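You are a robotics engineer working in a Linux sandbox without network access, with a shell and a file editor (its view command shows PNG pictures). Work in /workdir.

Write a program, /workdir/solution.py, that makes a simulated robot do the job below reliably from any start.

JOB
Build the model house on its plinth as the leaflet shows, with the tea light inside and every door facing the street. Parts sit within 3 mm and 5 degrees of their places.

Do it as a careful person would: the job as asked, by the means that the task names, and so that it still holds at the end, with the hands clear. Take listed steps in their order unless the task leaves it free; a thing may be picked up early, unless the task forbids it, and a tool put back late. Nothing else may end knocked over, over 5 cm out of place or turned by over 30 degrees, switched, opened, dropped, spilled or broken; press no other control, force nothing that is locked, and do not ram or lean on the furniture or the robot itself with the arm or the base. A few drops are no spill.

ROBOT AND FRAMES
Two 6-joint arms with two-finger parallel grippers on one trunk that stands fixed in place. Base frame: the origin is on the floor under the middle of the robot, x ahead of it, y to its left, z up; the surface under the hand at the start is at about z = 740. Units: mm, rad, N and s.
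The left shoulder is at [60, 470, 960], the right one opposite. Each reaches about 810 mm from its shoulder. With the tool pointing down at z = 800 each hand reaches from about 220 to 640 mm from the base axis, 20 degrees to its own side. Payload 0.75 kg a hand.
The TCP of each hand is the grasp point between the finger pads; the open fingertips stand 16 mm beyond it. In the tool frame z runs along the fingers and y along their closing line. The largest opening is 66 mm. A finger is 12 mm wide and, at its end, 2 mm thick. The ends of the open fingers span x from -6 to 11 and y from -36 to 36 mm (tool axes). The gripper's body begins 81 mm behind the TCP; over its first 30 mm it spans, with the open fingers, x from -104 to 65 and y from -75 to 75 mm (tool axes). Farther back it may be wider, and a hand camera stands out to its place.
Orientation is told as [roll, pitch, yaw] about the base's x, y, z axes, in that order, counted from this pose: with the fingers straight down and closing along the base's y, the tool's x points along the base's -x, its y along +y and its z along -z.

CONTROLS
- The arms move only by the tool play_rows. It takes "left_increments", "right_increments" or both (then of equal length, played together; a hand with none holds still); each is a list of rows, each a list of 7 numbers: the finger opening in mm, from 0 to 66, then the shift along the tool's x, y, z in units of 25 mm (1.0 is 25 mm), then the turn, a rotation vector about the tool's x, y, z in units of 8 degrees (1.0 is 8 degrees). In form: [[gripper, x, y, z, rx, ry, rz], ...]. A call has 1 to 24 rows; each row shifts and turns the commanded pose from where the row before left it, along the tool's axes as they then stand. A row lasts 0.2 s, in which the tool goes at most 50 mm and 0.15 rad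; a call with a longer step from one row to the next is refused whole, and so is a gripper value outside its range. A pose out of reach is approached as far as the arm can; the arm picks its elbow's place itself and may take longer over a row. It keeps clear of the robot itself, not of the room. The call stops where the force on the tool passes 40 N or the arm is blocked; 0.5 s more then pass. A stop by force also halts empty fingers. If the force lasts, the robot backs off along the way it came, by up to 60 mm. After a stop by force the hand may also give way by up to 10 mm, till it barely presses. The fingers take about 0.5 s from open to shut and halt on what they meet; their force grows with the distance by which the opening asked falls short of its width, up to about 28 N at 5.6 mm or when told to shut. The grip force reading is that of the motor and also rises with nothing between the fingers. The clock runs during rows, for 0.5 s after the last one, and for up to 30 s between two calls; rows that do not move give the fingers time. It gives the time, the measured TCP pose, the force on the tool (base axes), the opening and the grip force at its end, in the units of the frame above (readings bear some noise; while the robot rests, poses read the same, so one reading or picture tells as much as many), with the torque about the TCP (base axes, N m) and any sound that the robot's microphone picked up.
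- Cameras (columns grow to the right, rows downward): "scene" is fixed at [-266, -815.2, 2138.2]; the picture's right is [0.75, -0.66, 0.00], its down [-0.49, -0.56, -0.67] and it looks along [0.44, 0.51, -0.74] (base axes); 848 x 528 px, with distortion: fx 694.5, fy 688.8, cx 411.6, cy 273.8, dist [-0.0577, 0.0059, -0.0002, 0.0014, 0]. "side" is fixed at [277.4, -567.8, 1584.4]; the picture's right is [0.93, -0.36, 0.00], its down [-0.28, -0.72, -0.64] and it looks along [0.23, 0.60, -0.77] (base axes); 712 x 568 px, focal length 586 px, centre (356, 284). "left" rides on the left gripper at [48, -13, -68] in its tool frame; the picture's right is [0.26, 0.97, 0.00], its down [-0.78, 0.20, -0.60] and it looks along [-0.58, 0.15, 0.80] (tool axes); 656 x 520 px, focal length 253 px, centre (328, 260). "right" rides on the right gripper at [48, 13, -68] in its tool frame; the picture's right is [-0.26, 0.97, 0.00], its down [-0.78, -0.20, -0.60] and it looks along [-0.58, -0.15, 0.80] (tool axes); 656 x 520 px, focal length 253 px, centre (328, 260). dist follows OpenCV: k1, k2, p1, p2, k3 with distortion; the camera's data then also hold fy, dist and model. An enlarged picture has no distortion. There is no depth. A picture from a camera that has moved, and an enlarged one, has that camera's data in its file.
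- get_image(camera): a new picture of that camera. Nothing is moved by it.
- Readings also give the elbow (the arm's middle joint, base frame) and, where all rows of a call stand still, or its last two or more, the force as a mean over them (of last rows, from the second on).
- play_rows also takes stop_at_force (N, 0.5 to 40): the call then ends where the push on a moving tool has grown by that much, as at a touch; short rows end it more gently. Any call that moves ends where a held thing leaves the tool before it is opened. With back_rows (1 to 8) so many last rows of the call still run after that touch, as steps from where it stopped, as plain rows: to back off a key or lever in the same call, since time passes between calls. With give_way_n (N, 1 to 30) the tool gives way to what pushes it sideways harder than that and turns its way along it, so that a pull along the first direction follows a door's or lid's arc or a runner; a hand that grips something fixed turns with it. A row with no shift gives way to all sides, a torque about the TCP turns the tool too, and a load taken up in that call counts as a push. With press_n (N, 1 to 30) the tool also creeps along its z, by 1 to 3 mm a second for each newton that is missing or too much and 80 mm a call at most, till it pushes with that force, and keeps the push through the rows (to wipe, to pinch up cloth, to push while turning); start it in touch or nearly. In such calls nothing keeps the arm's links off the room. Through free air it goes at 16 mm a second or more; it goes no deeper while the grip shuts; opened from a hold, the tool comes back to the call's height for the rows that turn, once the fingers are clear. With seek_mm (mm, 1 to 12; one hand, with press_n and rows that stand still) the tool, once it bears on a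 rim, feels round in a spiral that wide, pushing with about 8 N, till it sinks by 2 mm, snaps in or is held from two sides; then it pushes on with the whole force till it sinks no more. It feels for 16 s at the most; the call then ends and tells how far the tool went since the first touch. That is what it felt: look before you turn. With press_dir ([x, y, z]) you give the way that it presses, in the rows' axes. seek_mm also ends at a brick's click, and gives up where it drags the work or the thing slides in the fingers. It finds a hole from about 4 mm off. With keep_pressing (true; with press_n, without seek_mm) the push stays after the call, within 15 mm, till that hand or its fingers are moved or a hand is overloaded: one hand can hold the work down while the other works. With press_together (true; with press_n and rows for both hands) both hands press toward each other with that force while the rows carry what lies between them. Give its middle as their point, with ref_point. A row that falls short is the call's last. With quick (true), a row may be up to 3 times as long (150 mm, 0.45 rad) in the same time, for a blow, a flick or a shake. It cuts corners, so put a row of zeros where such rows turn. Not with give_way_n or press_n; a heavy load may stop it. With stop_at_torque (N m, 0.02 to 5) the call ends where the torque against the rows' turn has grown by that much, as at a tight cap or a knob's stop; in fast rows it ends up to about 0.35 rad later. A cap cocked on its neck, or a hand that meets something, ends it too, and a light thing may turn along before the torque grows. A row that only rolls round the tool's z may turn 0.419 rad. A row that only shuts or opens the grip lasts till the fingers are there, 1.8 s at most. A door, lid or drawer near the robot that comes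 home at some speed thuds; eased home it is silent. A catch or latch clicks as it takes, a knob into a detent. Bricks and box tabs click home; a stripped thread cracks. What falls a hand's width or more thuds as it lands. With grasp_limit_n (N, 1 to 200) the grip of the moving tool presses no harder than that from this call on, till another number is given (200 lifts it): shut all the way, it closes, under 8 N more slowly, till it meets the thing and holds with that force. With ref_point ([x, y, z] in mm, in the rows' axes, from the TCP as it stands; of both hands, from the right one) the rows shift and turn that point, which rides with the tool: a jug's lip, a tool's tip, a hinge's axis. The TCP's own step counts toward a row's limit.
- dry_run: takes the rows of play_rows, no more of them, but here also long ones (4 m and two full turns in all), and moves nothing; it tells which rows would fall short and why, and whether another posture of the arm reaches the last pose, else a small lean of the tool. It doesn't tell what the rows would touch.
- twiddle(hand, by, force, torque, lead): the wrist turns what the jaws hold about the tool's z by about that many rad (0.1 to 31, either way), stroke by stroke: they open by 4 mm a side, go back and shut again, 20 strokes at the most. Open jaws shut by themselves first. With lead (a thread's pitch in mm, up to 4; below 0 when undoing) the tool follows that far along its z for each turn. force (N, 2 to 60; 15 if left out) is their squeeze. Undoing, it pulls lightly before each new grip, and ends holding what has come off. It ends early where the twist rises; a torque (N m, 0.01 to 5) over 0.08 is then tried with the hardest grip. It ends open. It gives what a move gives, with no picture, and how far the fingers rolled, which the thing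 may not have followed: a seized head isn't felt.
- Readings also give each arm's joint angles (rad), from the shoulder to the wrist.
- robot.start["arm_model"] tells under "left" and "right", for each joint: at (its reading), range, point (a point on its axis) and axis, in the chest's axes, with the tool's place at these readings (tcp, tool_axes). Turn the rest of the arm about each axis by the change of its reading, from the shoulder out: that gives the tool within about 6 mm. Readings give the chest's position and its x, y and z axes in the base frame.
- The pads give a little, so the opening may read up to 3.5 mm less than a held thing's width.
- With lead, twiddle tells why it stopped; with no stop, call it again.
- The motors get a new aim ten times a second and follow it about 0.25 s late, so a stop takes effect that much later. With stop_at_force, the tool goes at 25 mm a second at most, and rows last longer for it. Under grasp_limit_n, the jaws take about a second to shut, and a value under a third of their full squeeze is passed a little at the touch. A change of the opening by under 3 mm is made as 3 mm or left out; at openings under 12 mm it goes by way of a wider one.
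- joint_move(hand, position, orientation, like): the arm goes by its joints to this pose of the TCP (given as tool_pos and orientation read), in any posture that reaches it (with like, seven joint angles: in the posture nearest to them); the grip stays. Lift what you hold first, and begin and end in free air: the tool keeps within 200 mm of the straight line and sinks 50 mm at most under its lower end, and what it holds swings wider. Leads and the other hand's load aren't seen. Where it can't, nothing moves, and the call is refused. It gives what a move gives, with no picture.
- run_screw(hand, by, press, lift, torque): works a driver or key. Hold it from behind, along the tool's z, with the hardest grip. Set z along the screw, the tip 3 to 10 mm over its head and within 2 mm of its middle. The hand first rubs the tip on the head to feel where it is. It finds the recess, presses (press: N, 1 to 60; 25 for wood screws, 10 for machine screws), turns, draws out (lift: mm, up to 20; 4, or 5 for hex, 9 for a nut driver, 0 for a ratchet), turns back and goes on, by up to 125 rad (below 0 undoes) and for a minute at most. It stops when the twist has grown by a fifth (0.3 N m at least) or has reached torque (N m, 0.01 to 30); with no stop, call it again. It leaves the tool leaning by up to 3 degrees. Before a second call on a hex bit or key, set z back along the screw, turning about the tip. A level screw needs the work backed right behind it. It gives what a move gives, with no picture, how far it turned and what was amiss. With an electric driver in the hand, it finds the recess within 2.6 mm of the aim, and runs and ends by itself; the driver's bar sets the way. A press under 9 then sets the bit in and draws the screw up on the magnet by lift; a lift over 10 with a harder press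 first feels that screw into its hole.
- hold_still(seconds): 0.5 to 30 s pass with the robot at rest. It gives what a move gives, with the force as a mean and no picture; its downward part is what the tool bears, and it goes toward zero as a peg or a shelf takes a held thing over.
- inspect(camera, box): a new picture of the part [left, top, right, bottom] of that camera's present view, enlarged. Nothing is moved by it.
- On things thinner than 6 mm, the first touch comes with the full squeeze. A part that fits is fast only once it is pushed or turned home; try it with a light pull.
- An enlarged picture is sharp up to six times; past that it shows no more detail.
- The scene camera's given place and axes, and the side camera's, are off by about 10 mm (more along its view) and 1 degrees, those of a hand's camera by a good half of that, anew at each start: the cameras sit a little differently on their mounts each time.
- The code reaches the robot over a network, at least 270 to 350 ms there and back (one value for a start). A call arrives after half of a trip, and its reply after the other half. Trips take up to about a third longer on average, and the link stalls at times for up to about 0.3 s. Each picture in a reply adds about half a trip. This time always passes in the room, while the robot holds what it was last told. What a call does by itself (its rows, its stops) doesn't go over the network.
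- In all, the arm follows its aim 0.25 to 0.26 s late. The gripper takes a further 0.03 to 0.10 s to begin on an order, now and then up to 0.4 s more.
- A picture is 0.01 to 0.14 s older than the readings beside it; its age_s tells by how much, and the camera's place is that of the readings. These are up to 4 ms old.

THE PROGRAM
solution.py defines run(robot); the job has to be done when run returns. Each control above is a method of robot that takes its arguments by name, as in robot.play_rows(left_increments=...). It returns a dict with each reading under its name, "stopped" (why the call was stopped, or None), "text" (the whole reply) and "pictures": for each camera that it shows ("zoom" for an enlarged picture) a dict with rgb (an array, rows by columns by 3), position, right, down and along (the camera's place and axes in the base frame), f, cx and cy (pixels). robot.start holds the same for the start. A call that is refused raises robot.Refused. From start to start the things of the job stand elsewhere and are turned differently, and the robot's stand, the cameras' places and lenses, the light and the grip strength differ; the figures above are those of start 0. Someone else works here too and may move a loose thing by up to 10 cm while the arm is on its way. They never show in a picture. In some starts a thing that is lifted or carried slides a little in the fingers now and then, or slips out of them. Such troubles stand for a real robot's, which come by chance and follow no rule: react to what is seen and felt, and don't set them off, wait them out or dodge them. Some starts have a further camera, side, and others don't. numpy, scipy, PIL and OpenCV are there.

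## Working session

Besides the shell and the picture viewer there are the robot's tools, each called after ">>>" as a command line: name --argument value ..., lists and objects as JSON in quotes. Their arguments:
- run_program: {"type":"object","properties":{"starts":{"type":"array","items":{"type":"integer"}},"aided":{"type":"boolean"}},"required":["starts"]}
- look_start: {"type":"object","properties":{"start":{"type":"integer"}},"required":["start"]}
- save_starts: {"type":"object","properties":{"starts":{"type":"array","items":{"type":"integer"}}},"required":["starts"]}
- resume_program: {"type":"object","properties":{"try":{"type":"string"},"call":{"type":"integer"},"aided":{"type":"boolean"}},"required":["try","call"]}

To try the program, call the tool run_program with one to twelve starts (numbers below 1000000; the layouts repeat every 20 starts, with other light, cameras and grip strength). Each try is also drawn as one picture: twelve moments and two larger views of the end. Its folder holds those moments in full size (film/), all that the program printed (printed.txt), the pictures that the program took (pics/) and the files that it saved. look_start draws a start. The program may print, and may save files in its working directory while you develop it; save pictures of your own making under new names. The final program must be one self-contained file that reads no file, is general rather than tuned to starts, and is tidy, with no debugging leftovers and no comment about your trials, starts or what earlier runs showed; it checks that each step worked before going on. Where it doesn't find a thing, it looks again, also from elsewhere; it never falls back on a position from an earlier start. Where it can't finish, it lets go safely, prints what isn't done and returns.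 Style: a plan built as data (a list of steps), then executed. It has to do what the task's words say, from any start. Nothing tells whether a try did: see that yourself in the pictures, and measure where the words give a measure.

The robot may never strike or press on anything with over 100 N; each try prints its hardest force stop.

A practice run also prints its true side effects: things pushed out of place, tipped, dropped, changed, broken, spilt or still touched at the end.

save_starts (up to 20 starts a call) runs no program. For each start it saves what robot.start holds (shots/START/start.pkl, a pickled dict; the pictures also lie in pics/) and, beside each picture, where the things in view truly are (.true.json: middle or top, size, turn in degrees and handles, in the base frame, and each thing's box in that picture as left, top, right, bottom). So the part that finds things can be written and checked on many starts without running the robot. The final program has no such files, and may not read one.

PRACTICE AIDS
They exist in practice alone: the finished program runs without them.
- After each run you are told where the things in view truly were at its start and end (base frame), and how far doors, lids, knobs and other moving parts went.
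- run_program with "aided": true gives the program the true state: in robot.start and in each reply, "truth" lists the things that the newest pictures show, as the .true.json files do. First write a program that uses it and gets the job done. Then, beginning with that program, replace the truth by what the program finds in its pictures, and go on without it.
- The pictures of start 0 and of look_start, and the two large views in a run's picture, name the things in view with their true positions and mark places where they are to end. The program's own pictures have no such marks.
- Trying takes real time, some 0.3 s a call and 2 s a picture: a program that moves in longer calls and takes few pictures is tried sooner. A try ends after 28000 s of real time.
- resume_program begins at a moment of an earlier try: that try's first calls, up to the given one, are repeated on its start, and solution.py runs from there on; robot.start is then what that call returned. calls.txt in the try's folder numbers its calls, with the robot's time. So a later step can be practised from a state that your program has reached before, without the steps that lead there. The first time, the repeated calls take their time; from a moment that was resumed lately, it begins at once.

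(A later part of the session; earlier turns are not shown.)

```bash
cd /workdir && ls -la . src dev runs | head -150 && wc -l src/*.py
```

```text
.:
total 140
drwxr-xr-x  8 agent agent   4096 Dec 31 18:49 .
drwxr-xr-x 22 root  root    4096 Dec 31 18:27 ..
drwxr-xr-x  2 agent agent   4096 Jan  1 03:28 dev
drwxr-xr-x  2 agent agent   4096 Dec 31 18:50 pics
drwxr-xr-x 36 agent agent   4096 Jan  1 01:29 runs
drwxr-xr-x 22 agent agent   4096 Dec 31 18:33 shots
-rw-r--r--  1 agent agent    489 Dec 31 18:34 show_truth.py
-rw-r--r--  1 agent agent 100810 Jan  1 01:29 solution.py
drwxr-xr-x  2 agent agent   4096 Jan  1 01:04 src
drwxr-xr-x  3 agent agent   4096 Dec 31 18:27 start0

dev:
total 14144
drwxr-xr-x 2 agent agent     4096 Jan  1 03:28 .
drwxr-xr-x 8 agent agent     4096 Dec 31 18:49 ..
-rw-r--r-- 1 agent agent      858 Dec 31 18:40 a1.py
-rw-r--r-- 1 agent agent      186 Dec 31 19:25 build.py
-rw-r--r-- 1 agent agent      910 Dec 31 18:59 c1.py
-rw-r--r-- 1 agent agent      422 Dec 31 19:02 c2.py
-rw-r--r-- 1 agent agent      888 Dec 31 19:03 c3.py
-rw-r--r-- 1 agent agent     1691 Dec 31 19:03 c4.py
-rw-r--r-- 1 agent agent      840 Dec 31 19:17 c5.py
-rw-r--r-- 1 agent agent   515087 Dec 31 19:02 cal.pkl
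-rw-r--r-- 1 agent agent 13649792 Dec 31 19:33 col.npy
-rw-r--r-- 1 agent agent      943 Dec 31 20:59 common.py
-rw-r--r-- 1 agent agent      452 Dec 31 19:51 crop.py
-rw-r--r-- 1 agent agent     1333 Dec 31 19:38 d1.py
-rw-r--r-- 1 agent agent     1104 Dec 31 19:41 d2.py
-rw-r--r-- 1 agent agent     1036 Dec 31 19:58 d3.py
-rw-r--r-- 1 agent agent      578 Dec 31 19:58 d4.py
-rw-r--r-- 1 agent agent      470 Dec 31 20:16 d5.py
-rw-r--r-- 1 agent agent      811 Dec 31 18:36 e1.py
-rw-r--r-- 1 agent agent     1252 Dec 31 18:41 e2.py
-rw-r--r-- 1 agent agent     1957 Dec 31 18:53 e3.py
-rw-r--r-- 1 agent agent     1327 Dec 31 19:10 e4.py
-rw-r--r-- 1 agent agent     1073 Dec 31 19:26 e5.py
-rw-r--r-- 1 agent agent      624 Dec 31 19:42 e6.py
-rw-r--r-- 1 agent agent     4079 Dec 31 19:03 explib.py
-rw-r--r-- 1 agent agent      633 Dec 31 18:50 f1.py
-rw-r--r-- 1 agent agent     1101 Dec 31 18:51 f2.py
-rw-r--r-- 1 agent agent     1213 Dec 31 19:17 faults.pkl
-rw-r--r-- 1 agent agent     3952 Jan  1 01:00 fd2.py
-rw-r--r-- 1 agent agent     2358 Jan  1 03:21 fd3.py
-rw-r--r-- 1 agent agent     1395 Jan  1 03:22 fd4.py
-rw-r--r-- 1 agent agent     3104 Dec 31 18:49 fitdims.py
-rw-r--r-- 1 agent agent      315 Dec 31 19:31 g1.py
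-rw-r--r-- 1 agent agent     1352 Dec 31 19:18 g2.py
-rw-r--r-- 1 agent agent      545 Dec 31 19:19 g3.py
-rw-r--r-- 1 agent agent     2561 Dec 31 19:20 g4.py
-rw-r--r-- 1 agent agent     1116 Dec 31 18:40 kin.py
-rw-r--r-- 1 agent agent     1741 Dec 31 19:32 l1.py
-rw-r--r-- 1 agent agent     2787 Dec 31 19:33 l2.py
-rw-r--r-- 1 agent agent     1683 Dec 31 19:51 l3.py
-rw-r--r-- 1 agent agent    39155 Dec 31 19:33 lab.pkl
-rw-r--r-- 1 agent agent     2626 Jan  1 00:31 lab.py
-rw-r--r-- 1 agent agent     4641 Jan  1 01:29 log.py
-rw-r--r-- 1 agent agent      718 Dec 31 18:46 mont.py
-rw-r--r-- 1 agent agent      457 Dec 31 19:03 mount.pkl
-rw-r--r-- 1 agent agent     1194 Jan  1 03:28 n1.py
-rw-r--r-- 1 agent agent     2158 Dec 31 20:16 p1.py
-rw-r--r-- 1 agent agent      891 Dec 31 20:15 p2.py
-rw-r--r-- 1 agent agent     1562 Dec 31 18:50 plinthcams.pkl
-rw-r--r-- 1 agent agent     1015 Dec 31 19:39 s1.py
-rw-r--r-- 1 agent agent      661 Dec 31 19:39 s2.py
-rw-r--r-- 1 agent agent     1940 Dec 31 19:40 s3.py
-rw-r--r-- 1 agent agent      445 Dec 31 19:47 s4.py
-rw-r--r-- 1 agent agent      511 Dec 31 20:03 s5.py
-rw-r--r-- 1 agent agent     2168 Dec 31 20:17 scene12.pkl
-rw-r--r-- 1 agent agent     2168 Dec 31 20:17 scene5.pkl
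-rw-r--r-- 1 agent agent     5311 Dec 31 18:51 shapes0.py
-rw-r--r-- 1 agent agent      829 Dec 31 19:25 t1.py
-rw-r--r-- 1 agent agent      912 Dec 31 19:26 t2.py
-rw-r--r-- 1 agent agent      358 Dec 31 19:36 v1.py
-rw-r--r-- 1 agent agent      761 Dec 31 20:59 v2.py
-rw-r--r-- 1 agent agent      547 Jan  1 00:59 v3.py
-rw-r--r-- 1 agent agent      308 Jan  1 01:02 v4.py
-rw-r--r-- 1 agent agent     1873 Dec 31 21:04 x1.py
-rw-r--r-- 1 agent agent      929 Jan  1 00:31 x1a.py
-rw-r--r-- 1 agent agent     1310 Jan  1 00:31 x1b.py
-rw-r--r-- 1 agent agent     3881 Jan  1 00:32 x2.py
-rw-r--r-- 1 agent agent      780 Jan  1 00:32 x2a.py

runs:
total 144
drwxr-xr-x 36 agent agent 4096 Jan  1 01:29 .
drwxr-xr-x  8 agent agent 4096 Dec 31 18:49 ..
drwxr-xr-x  4 agent agent 4096 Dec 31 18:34 002_start0
drwxr-xr-x  4 agent agent 4096 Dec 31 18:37 003_start0
drwxr-xr-x  4 agent agent 4096 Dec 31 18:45 004_start0
drwxr-xr-x  4 agent agent 4096 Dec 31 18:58 005_start0
drwxr-xr-x  4 agent agent 4096 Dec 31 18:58 005_start13
drwxr-xr-x  4 agent agent 4096 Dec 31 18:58 005_start8
drwxr-xr-x  4 agent agent 4096 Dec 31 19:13 006_start0
drwxr-xr-x  4 agent agent 4096 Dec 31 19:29 007_start0
drwxr-xr-x  4 agent agent 4096 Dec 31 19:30 007_start1
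drwxr-xr-x  4 agent agent 4096 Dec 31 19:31 007_start2
drwxr-xr-x  4 agent agent 4096 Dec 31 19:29 007_start3
drwxr-xr-x  4 agent agent 4096 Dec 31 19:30 007_start4
drwxr-xr-x  4 agent agent 4096 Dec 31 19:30 007_start5
drwxr-xr-x  4 agent agent 4096 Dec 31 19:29 007_start6
drwxr-xr-x  4 agent agent 4096 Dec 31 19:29 007_start7
drwxr-xr-x  4 agent agent 4096 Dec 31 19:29 007_start8
drwxr-xr-x  4 agent agent 4096 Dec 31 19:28 007_start9
drwxr-xr-x  4 agent agent 4096 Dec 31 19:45 008_start1
drwxr-xr-x  4 agent agent 4096 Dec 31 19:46 008_start10
drwxr-xr-x  4 agent agent 4096 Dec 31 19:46 008_start11
drwxr-xr-x  4 agent agent 4096 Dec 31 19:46 008_start12
drwxr-xr-x  4 agent agent 4096 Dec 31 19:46 008_start14
drwxr-xr-x  4 agent agent 4096 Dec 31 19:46 008_start15
drwxr-xr-x  4 agent agent 4096 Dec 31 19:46 008_start5
drwxr-xr-x  4 agent agent 4096 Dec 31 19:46 008_start9
drwxr-xr-x  4 agent agent 4096 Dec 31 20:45 009_start0
drwxr-xr-x  4 agent agent 4096 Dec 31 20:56 009_start10
drwxr-xr-x  4 agent agent 4096 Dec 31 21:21 010_start0
drwxr-xr-x  4 agent agent 4096 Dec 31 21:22 010_start3
drwxr-xr-x  4 agent agent 4096 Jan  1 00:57 011_start1
drwxr-xr-x  4 agent agent 4096 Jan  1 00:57 011_start2
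drwxr-xr-x  4 agent agent 4096 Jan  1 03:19 012_start0
drwxr-xr-x  4 agent agent 4096 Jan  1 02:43 012_start10
drwxr-xr-x  4 agent agent 4096 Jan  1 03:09 012_start3

src:
total 120
drwxr-xr-x 2 agent agent  4096 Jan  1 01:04 .
drwxr-xr-x 8 agent agent  4096 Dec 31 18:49 ..
-rw-r--r-- 1 agent agent  2264 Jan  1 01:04 a_base.py
-rw-r--r-- 1 agent agent  3185 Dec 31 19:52 a_colour.py
-rw-r--r-- 1 agent agent  6601 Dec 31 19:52 b_mesh.py
-rw-r--r-- 1 agent agent  8748 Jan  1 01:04 c_fit.py
-rw-r--r-- 1 agent agent  4879 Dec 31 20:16 d_kin.py
-rw-r--r-- 1 agent agent 11710 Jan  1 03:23 e_parts.py
-rw-r--r-- 1 agent agent 10649 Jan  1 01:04 e_search.py
-rw-r--r-- 1 agent agent  3351 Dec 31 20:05 f_room.py
-rw-r--r-- 1 agent agent 11514 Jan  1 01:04 g_arm.py
-rw-r--r-- 1 agent agent  7347 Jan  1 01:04 h_site.py
-rw-r--r-- 1 agent agent  8182 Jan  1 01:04 i_plan.py
-rw-r--r-- 1 agent agent  1440 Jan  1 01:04 j_steps.py
-rw-r--r-- 1 agent agent 16275 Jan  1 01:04 k_build.py
   79 src/a_base.py
   55 src/a_colour.py
  134 src/b_mesh.py
  173 src/c_fit.py
  101 src/d_kin.py
  219 src/e_parts.py
  174 src/e_search.py
   66 src/f_room.py
  230 src/g_arm.py
  129 src/h_site.py
  151 src/i_plan.py
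   21 src/j_steps.py
  338 src/k_build.py
 1870 total
```

```bash
cd /workdir && cat src/a_base.py src/a_colour.py src/b_mesh.py src/c_fit.py
```

```text
"""Builds the model house on its plinth, guided by the two hand cameras."""

import itertools
from collections import namedtuple
from functools import cache, cached_property, partial

import cv2
import numpy as np
from scipy.spatial import ConvexHull
from scipy.spatial.transform import Rotation

# ----------------------------------------------------------------------------------------------
# Rigid motions, as 4 x 4 matrices. Lengths are in mm.
# ----------------------------------------------------------------------------------------------

DEG = np.pi / 180
X, Y, Z = np.eye(3)
RANDOM = np.random.default_rng(0)


def shift(x=0.0, y=0.0, z=0.0):
    pose = np.eye(4)
    pose[:3, 3] = x, y, z
    return pose


def turn(axis, angle):
    """The turn about axis 0, 1 or 2."""
    i, j = (axis + 1) % 3, (axis + 2) % 3
    pose = np.eye(4)
    pose[i, i] = pose[j, j] = np.cos(angle)
    pose[j, i] = np.sin(angle)
    pose[i, j] = -pose[j, i]
    return pose


def frame(position, axes):
    pose = shift(*position)
    pose[:3, :3] = axes
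    return pose


def inv(pose):
    return frame(-pose[:3, :3].T @ pose[:3, 3], pose[:3, :3].T)


def apply(pose, points):
    return np.asarray(points, float) @ pose[:3, :3].T + pose[:3, 3]


def nudged(pose, step):
    """The pose shifted by step[:3] and turned about its own origin by step[3:], in base axes."""
    turned = cv2.Rodrigues(np.array(step[3:], float))[0] @ pose[:3, :3]
    return frame(pose[:3, 3] + step[:3], turned)


def gap(pose, other):
    """The step that nudges the other pose onto this one."""
    spin = Rotation.from_matrix(pose[:3, :3] @ other[:3, :3].T).as_rotvec()
    return np.concatenate([pose[:3, 3] - other[:3, 3], spin])


def apart(pose, other):
    """Distance and angle between two poses."""
    step = gap(pose, other)
    return np.linalg.norm(step[:3]), np.linalg.norm(step[3:])


def heading(pose):
    return np.arctan2(pose[1, 0] - pose[0, 1], pose[0, 0] + pose[1, 1])


def unit(vectors):
    return vectors / np.maximum(np.linalg.norm(vectors, axis=-1, keepdims=True), 1e-9)


def spread(mm, degrees):
    """Standard deviations of a pose; each argument is one number or three."""
    return np.concatenate([np.broadcast_to(mm, 3), np.broadcast_to(degrees, 3) * DEG])
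# ----------------------------------------------------------------------------------------------
# Colours. A tint is log(red / green), log(blue / green) and log brightness, counted from the paving's.
# ----------------------------------------------------------------------------------------------

# Each material's tint, the drift of its hue with brightness, its scatter, and its share of the background.
PALETTE = {
    "table": ((-0.20, -0.06, -0.30), (0.01, 0.06), (0.02, 0.02, 0.20), 0.35),
    "wood": ((0.13, -0.30, -0.25), (-0.07, 0.20), (0.02, 0.05, 0.28), 0.30),
    "white": ((0.02, -0.03, -0.20), (-0.05, 0.15), (0.03, 0.04, 0.40), 0.02),
    "paving": ((0.00, 0.00, -0.05), (-0.01, 0.07), (0.01, 0.02, 0.15), 0.01),
    "grey": ((-0.01, 0.03, -0.50), (0.03, -0.02), (0.02, 0.05, 0.30), 0.01),
    "dark": ((-0.10, -0.08, -1.35), (0.03, 0.06), (0.09, 0.08, 0.40), 0.01),
    "brown": ((0.01, -0.19, -1.56), (-0.02, 0.09), (0.15, 0.10, 0.30), 0.01),
    "steel": ((0.01, -0.10, -0.49), (-0.05, 0.15), (0.08, 0.10, 0.45), 0.00),
    "yellow": ((0.21, -1.16, -0.83), (-0.11, 0.26), (0.04, 0.22, 0.40), 0.00),
    "teal": ((-0.75, -0.05, -1.06), (0.12, 0.08), (0.18, 0.10, 0.50), 0.00),
    "pink": ((0.50, 0.06, -0.66), (-0.20, 0.05), (0.07, 0.07, 0.45), 0.00),
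    "cream": ((0.10, -0.40, -0.33), (0.02, 0.17), (0.05, 0.09, 0.30), 0.00),
    "green": ((-0.33, -0.44, -1.36), (0.27, 0.14), (0.20, 0.15, 0.35), 0.00),
    "leaf": ((-0.45, -0.75, -1.10), (0.30, 0.40), (0.27, 0.20, 0.30), 0.00),
    "clay": ((0.58, -0.40, -1.05), (-0.22, 0.22), (0.09, 0.07, 0.35), 0.00),
    "red": ((0.80, -0.31, -0.75), (-0.25, 0.14), (0.07, 0.06, 0.30), 0.00),
    "blue": ((-0.30, 0.45, -1.06), (-0.07, 0.08), (0.13, 0.16, 0.35), 0.00),
    "flame": ((0.24, -0.71, -0.37), (-0.24, 0.85), (0.05, 0.22, 0.25), 0.00),
}
MATERIALS, ANY = list(PALETTE), len(PALETTE)
USUAL_PAVING, CAMERA_SCATTER = np.array([0.01, -0.10, 5.17]), np.array([0.025, 0.03, 0.13])
TINT_LOW, TINT_STEP, TINT_COUNT = np.array([-1.7, -2.3, -3.3]), np.array([0.04, 0.05, 0.17]), (80, 68, 24)
UNSEEN = int(np.prod(TINT_COUNT))


def tints(rgb):
    red, green, blue = np.moveaxis(np.log(rgb.astype(np.float32) + 6), -1, 0)
    return np.stack([red - green, blue - green, (red + green + blue) / 3], -1)


def tint_codes(values):
    cells = np.rint((values - TINT_LOW) / TINT_STEP).astype(int)
    return np.ravel_multi_index(np.moveaxis(cells, -1, 0), TINT_COUNT, mode="clip")


def evidence_table():
    """By material and tint code: how strongly that tint speaks for the material and against the background."""
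    values = TINT_LOW + TINT_STEP * np.indices(TINT_COUNT).reshape(3, -1).T
    densities, background = [], 0.04
    for tint, drift, scatter, share in PALETTE.values():
        off, scatter = values - tint, np.hypot(scatter, CAMERA_SCATTER)
        off[:, :2] -= off[:, 2:] * drift
        densities.append(0.074 / scatter.prod() * (1 + ((off / scatter) ** 2).sum(1) / 5) ** -4)
        background = background + share * densities[-1]
    evidence = np.clip(np.log(np.array(densities) / background), -2.5, 2.5)
    return np.pad(evidence, ((0, 1), (0, 1))).astype(np.float32)


EVIDENCE = evidence_table()
# ----------------------------------------------------------------------------------------------
# Shapes: coloured faces, with sample points on their edges and on the faces themselves
# ----------------------------------------------------------------------------------------------

CREASE, ROUND, LINE = range(3)


def all_around(count):
    heights, angles = np.linspace(-1, 1, 2 * count + 1)[1::2], np.arange(count) * 2.399963
    return np.column_stack([np.sqrt(1 - heights ** 2) * [np.cos(angles), np.sin(angles)][i] for i in (0, 1)]
                           + [heights])


DIRECTIONS = all_around(160)


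def oblong(x0, x1, y0, y1, z):
    return np.array([[x0, y0, z], [x1, y0, z], [x1, y1, z], [x0, y1, z]], float)


def centred(depth, width, z):
    return oblong(-depth / 2, depth / 2, -width / 2, width / 2, z)


def circle(radius, z, corners=20):
    angles = np.arange(corners) * 2 * np.pi / corners
    return np.column_stack([radius * np.cos(angles), radius * np.sin(angles), np.full(corners, z)])


class Shape:
    def __init__(self, spacing=2.5):
        self.spacing = spacing
        self.polygons, self.strokes = [], []

    def face(self, corners, material, outlined=True):
        """A convex polygon, anticlockwise as seen from outside."""
        self.polygons.append((np.array(corners, float), MATERIALS.index(material), outlined))
        return self

    def loft(self, rings, materials, top=None, bottom=None, outlined=True):
        """The skin over a row of rings, with one material for each band or for all."""
        if isinstance(materials, str):
            materials = [materials] * len(rings)
        for low, high, material in zip(rings, rings[1:], materials):
            for i in range(len(low)):
                self.face([low[i - 1], low[i], high[i], high[i - 1]], material, outlined)
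        if top:
            self.face(rings[-1], top, outlined)
        if bottom:
            self.face(rings[0][::-1], bottom, outlined)
        return self

    def print_on_end(self, x, y0, y1, z0, z1, material):
        """A printed patch on the end wall at x."""
        corners = np.array([[x, y0, z0], [x, y1, z0], [x, y1, z1], [x, y0, z1]])
        return self.face(corners[::-1] if x < 0 else corners, material)

    def stroke(self, start, end, material):
        """A thin dark line on a level face."""
        self.strokes.append((np.array(start, float), np.array(end, float), MATERIALS.index(material)))

    def finish(self):
        normals = [unit(np.cross(p, np.roll(p, -1, 0)).sum(0)) for p, _, _ in self.polygons]
        quads = [(p[[0, i, i + 1, min(i + 2, len(p) - 1)]], normal, material)
                 for (p, material, _), normal in zip(self.polygons, normals)
                 for i in range(1, len(p) - 1, 2)]
        self.quads, self.normals, self.materials = (np.array(column) for column in zip(*quads))
        corners = self.quads.reshape(-1, 3)
        self.corners = corners[ConvexHull(corners).vertices]
        self.low, self.high = corners.min(0), corners.max(0)
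        self.middle = (self.low + self.high) / 2
        self.radius = np.linalg.norm(corners - self.middle, axis=1).max()
        self.sample_edges(normals)
        self.sample_faces()
        return self

    def sample_edges(self, normals):
        owners = {}
        for (corners, material, outlined), normal in zip(self.polygons, normals):
            for a, b in zip(corners, np.roll(corners, -1, 0)) if outlined else ():
                owners[tuple(a.round(2)), tuple(b.round(2))] = a, b, normal, material
        edges = [(a, b, Z, Z, material, material, LINE) for a, b, material in self.strokes]
        done = set()
        for (key_a, key_b), (a, b, normal, material) in owners.items():
            if (key_b, key_a) in done:
                continue
            done.add((key_a, key_b))
            other_normal, other = owners.get((key_b, key_a), (a, b, normal, ANY))[2:]
            smooth = other == material and normal @ other_normal > 0.78
            if not smooth or normal @ other_normal < 0.9999:
                edges.append((a, b, normal, other_normal, material, other, ROUND if smooth else CREASE))
        samples = []
        for a, b, *rest in edges:
            count = int(np.linalg.norm(b - a) / self.spacing + 0.637)
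            samples += [(a + (b - a) * (i + 0.5) / count, unit(b - a), *rest) for i in range(count)]
        (self.points, self.tangents, self.left_normals, self.right_normals,
         self.left, self.right, self.kinds) = (np.array(column) for column in zip(*samples))

    def sample_faces(self, count=3000):
        """Spots on the faces, in such an order that any number of the first are evenly spread."""
        triangles = np.concatenate([self.quads[:, :3], self.quads[:, [0, 2, 3]]])
        sides = triangles[:, 1:] - triangles[:, :1]
        areas = np.linalg.norm(np.cross(sides[:, 0], sides[:, 1]), axis=1) / 2
        draws = (np.arange(count)[:, None] + 0.5) * [0.6180340, 0.4142136, 0.7320508] % 1
        chosen, weights = np.searchsorted(np.cumsum(areas), draws[:, 0] * areas.sum()), draws[:, 1:]
        weights = np.where(weights.sum(1, keepdims=True) > 1, 1 - weights, weights)
        self.spots = triangles[chosen, 0] + np.einsum("nk,nkd->nd", weights, sides[chosen])
        self.spot_normals = self.normals[chosen % len(self.quads)]
        self.spot_materials = self.materials[chosen % len(self.quads)]
        self.area = areas.sum()

    @cached_property
    def exposure(self):
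        """For each direction, the spots that show from there."""
        return np.array([~self.hides(self.middle + 300 * direction, self.spots) for direction in DIRECTIONS])

    def hides(self, eye, points, slack=0.05):
        """Which of the points the shape hides from the eye; all in the shape's own frame."""
        rays = points - eye
        reach = np.linalg.norm(rays, axis=1)
        along = np.clip(rays @ (self.middle - eye) / reach ** 2, 0, 1)
        near = np.linalg.norm(eye + rays * along[:, None] - self.middle, axis=1) < self.radius
        hidden = np.zeros(len(points), bool)
        heights = np.einsum("fd,fd->f", eye - self.quads[:, 0], self.normals)
        facing = heights > 0
        if near.any() and facing.any():
            quads = self.quads[facing] - eye
            walls = unit(np.cross(quads, np.roll(quads, -1, 1)))
            rays = rays[near]
            behind = rays @ self.normals[facing].T + heights[facing] < -slack
            for k in range(4):
                behind &= rays @ walls[:, k].T < 1e-6
            hidden[near] = behind.any(1)
        return hidden
# ----------------------------------------------------------------------------------------------
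# Fitting shapes to pictures
# ----------------------------------------------------------------------------------------------

class Body:
    """Something with a pose, and with a belief about that pose (None: it is taken as known)."""

    def __init__(self, shape, pose, doubt=None):
        self.shape, self.pose = shape, pose
        self.believe(doubt)

    def believe(self, doubt):
        self.expected, self.doubt = self.pose, doubt
        return self


class View(Body):
    """A picture; its pose is the camera's."""

    def __init__(self, picture, pose, doubt=None, screens=(), paving=USUAL_PAVING):
        super().__init__(None, pose, doubt)
        self.rgb, self.f = picture["rgb"], picture["f"]
        self.centre = np.array([picture["cx"], picture["cy"]]) - 0.5
        self.size = np.array(self.rgb.shape[1::-1])
        self.screens, self.paving = screens, paving
        self.layers = {}

    def project(self, points):
        local = (points - self.pose[:3, 3]) @ self.pose[:3, :3]
        depth = np.maximum(local[..., 2], 1e-3)
        return local[..., :2] * (self.f / depth)[..., None] + self.centre, depth

    def contains(self, pixels, border=2):
        return ((pixels > border) & (pixels < self.size - 1 - border)).all(-1)

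    def tones(self, blur):
        """The picture on a scale that gives shaded edges their due."""
        if blur not in self.layers:
            tones = np.log(self.rgb.astype(np.float32) + 25)
            self.layers[blur] = cv2.GaussianBlur(tones, (0, 0), blur)
        return self.layers[blur]

    @cached_property
    def codes(self):
        return tint_codes(tints(cv2.GaussianBlur(self.rgb, (0, 0), 0.6)) - self.paving)

    def blockers(self, bodies):
        """The bodies and the hand's own fingers, as shapes with poses."""
        return [(body.shape, body.pose) for body in bodies] + [(shape, self.pose @ seat) for shape, seat in self.screens]

    def codes_beside(self, bodies):
        """The tint codes, blank along the border and where the bodies or the fingers are."""
        blank = np.pad(np.zeros(self.size[::-1] - 2, np.uint8), 1, constant_values=1)
        for shape, pose in self.blockers(bodies):
            pixels, depth = self.project(apply(pose, np.concatenate([shape.corners, shape.points])))
            if (depth > 5).sum() > 2:
                cv2.fillConvexPoly(blank, cv2.convexHull(np.rint(pixels[depth > 5]).astype(np.int32)), 1)
        return np.where(blank, UNSEEN, self.codes)

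    def sees(self, points, bodies):
        """Which points are in the picture, and behind neither a body nor the hand's own fingers."""
        seen = self.contains(self.project(points)[0])
        for shape, pose in self.blockers(bodies):
            local = inv(pose)
            seen[seen] = ~shape.hides(apply(local, self.pose[:3, 3]), apply(local, points[seen]))
        return seen


def lookup(image, pixels):
    pixels = pixels.astype(np.float32)
    return cv2.remap(image, pixels[..., 0], pixels[..., 1], cv2.INTER_LINEAR, borderMode=cv2.BORDER_REPLICATE)


class Outline:
    """The edge samples of one body that one view shows, and the image edges near them."""

    def __init__(self, view, body, bodies):
        self.view, self.body = view, body
        shape = body.shape
        to_eye = unit(apply(inv(body.pose), view.pose[:3, 3]) - shape.points)
        left = np.einsum("nd,nd->n", to_eye, shape.left_normals)
        right = np.einsum("nd,nd->n", to_eye, shape.right_normals)
        shown = np.where(shape.kinds == ROUND, left * right < 0, np.maximum(left, right) > 0.1)
        shown &= np.abs(np.einsum("nd,nd->n", to_eye, shape.tangents)) < 0.96
        shown[shown] = view.sees(apply(body.pose, shape.points[shown]), bodies)
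        self.index = np.flatnonzero(shown)

    def place(self):
        self.points = apply(self.body.pose, self.body.shape.points[self.index])
        pixels, self.depth = self.view.project(self.points)
        return pixels

    def search(self, reach):
        """Rates every place within reach (mm) across each edge sample as an image edge."""
        view, shape = self.view, self.body.shape
        self.anchors = self.place()
        ahead = self.points + 0.1 * shape.tangents[self.index] @ self.body.pose[:3, :3].T
        along = unit(view.project(ahead)[0] - self.anchors)
        self.across = np.column_stack([-along[:, 1], along[:, 0]])
        self.scale = view.f / self.depth
        span = max(reach * np.median(self.scale), 3.0)
        stride = 1 if span < 24 else 2 if span < 60 else 3
        steps = np.arange(-int(span / stride) - 3, int(span / stride) + 4) * stride
        line = self.anchors[:, None] + steps[:, None] * self.across[:, None]
        tones = view.tones(0.6 * stride)
        profile = sum(lookup(tones, line + k * stride * along[:, None]) for k in (-2, -1, 0, 1, 2)) / 5
        step = np.linalg.norm(profile[:, 3:-1] - profile[:, 1:-3], axis=2)
        ridge = (profile[:, 4:] + profile[:, :-4] - 2 * profile[:, 2:-2]).mean(2) * 1.5
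        strength = np.where((shape.kinds[self.index] == LINE)[:, None], np.maximum(ridge, 0), step)
        before, peak, after = strength[:, :-2], strength[:, 1:-1], strength[:, 2:]
        bend = np.maximum(2 * peak - before - after, 1e-6)
        self.offsets = steps[3:-3] + stride * np.clip(0.5 * (after - before) / bend, -0.5, 0.5)
        self.merits = np.where((peak >= before) & (peak > after), peak ** 2 / (peak ** 2 + 0.08 ** 2), 0)
        self.merits *= view.contains(line[:, 3:-3], 1)

    def pull(self, width):
        """For each sample, the likely offset (px) of its image edge, and how sure the match is."""
        moved = np.einsum("nd,nd->n", self.place() - self.anchors, self.across)
        offsets = self.offsets - moved[:, None]
        self.widths = np.hypot(width * self.scale, 0.5)
        weights = self.merits * np.exp(-0.5 * (offsets / self.widths[:, None]) ** 2)
        total = weights.sum(1)
        return (weights * offsets).sum(1) / (total + 1e-9), total / (total + 0.15)

    def slopes(self):
        """How far (px) each sample moves across its edge for a shift of it in the base frame."""
        view = self.view
        slant = (view.project(self.points)[0] - view.centre) / view.f
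        local = np.column_stack([self.across, -np.einsum("nd,nd->n", self.across, slant)])
        return local * (view.f / self.depth)[:, None] @ view.pose[:3, :3].T


def fit(views, bodies, others=(), reach=3.0, finest=0.15):
    """Moves the doubtful bodies and views till the bodies' edges lie on image edges.

    The others only hide things. Gives the outlines, and leaves an error estimate on what moved.
    """
    free = [item for item in (*views, *bodies) if item.doubt is not None]
    slots = {id(item): slice(6 * i, 6 * i + 6) for i, item in enumerate(free)}
    widths = np.geomspace(reach, finest, max(2, int(np.log(reach / finest) / 0.45) + 2))
    outlines = []
    for level, width in enumerate(widths):
        if level % 2 == 0:
            outlines = [Outline(view, body, (*bodies, *others)) for view in views for body in bodies]
            outlines = [outline for outline in outlines if len(outline.index) > 3]
            for outline in outlines:
                outline.search(2.5 * width + 0.5)
        for _ in range(4):
            hessian, gradient = np.zeros((6 * len(free),) * 2), np.zeros(6 * len(free))
            for item in free:
                slot = slots[id(item)]
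                hessian[slot, slot] += np.diag(item.doubt ** -2.0)
                gradient[slot] += gap(item.expected, item.pose) / item.doubt ** 2
            for outline in outlines:
                offsets, sureness = outline.pull(width)
                slopes = outline.slopes()
                jacobian = np.zeros((len(offsets), len(gradient)))
                for item, sign in (outline.body, 1), (outline.view, -1):
                    if item.doubt is not None:
                        levers = np.cross(outline.points - item.pose[:3, 3], slopes)
                        jacobian[:, slots[id(item)]] = sign * np.hstack([slopes, levers])
                weighted = jacobian.T * (0.25 * sureness / outline.widths ** 2)
                hessian += weighted @ jacobian
                gradient += weighted @ offsets
            covariance = np.linalg.inv(hessian)
            step = covariance @ gradient
            for item in free:
                item.pose = nudged(item.pose, 1.3 * step[slots[id(item)]])
    for item in free:
        item.covariance = covariance[slots[id(item)], slots[id(item)]]
    for outline in outlines:
        outline.support = outline.pull(finest)[1]
    return outlines
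```

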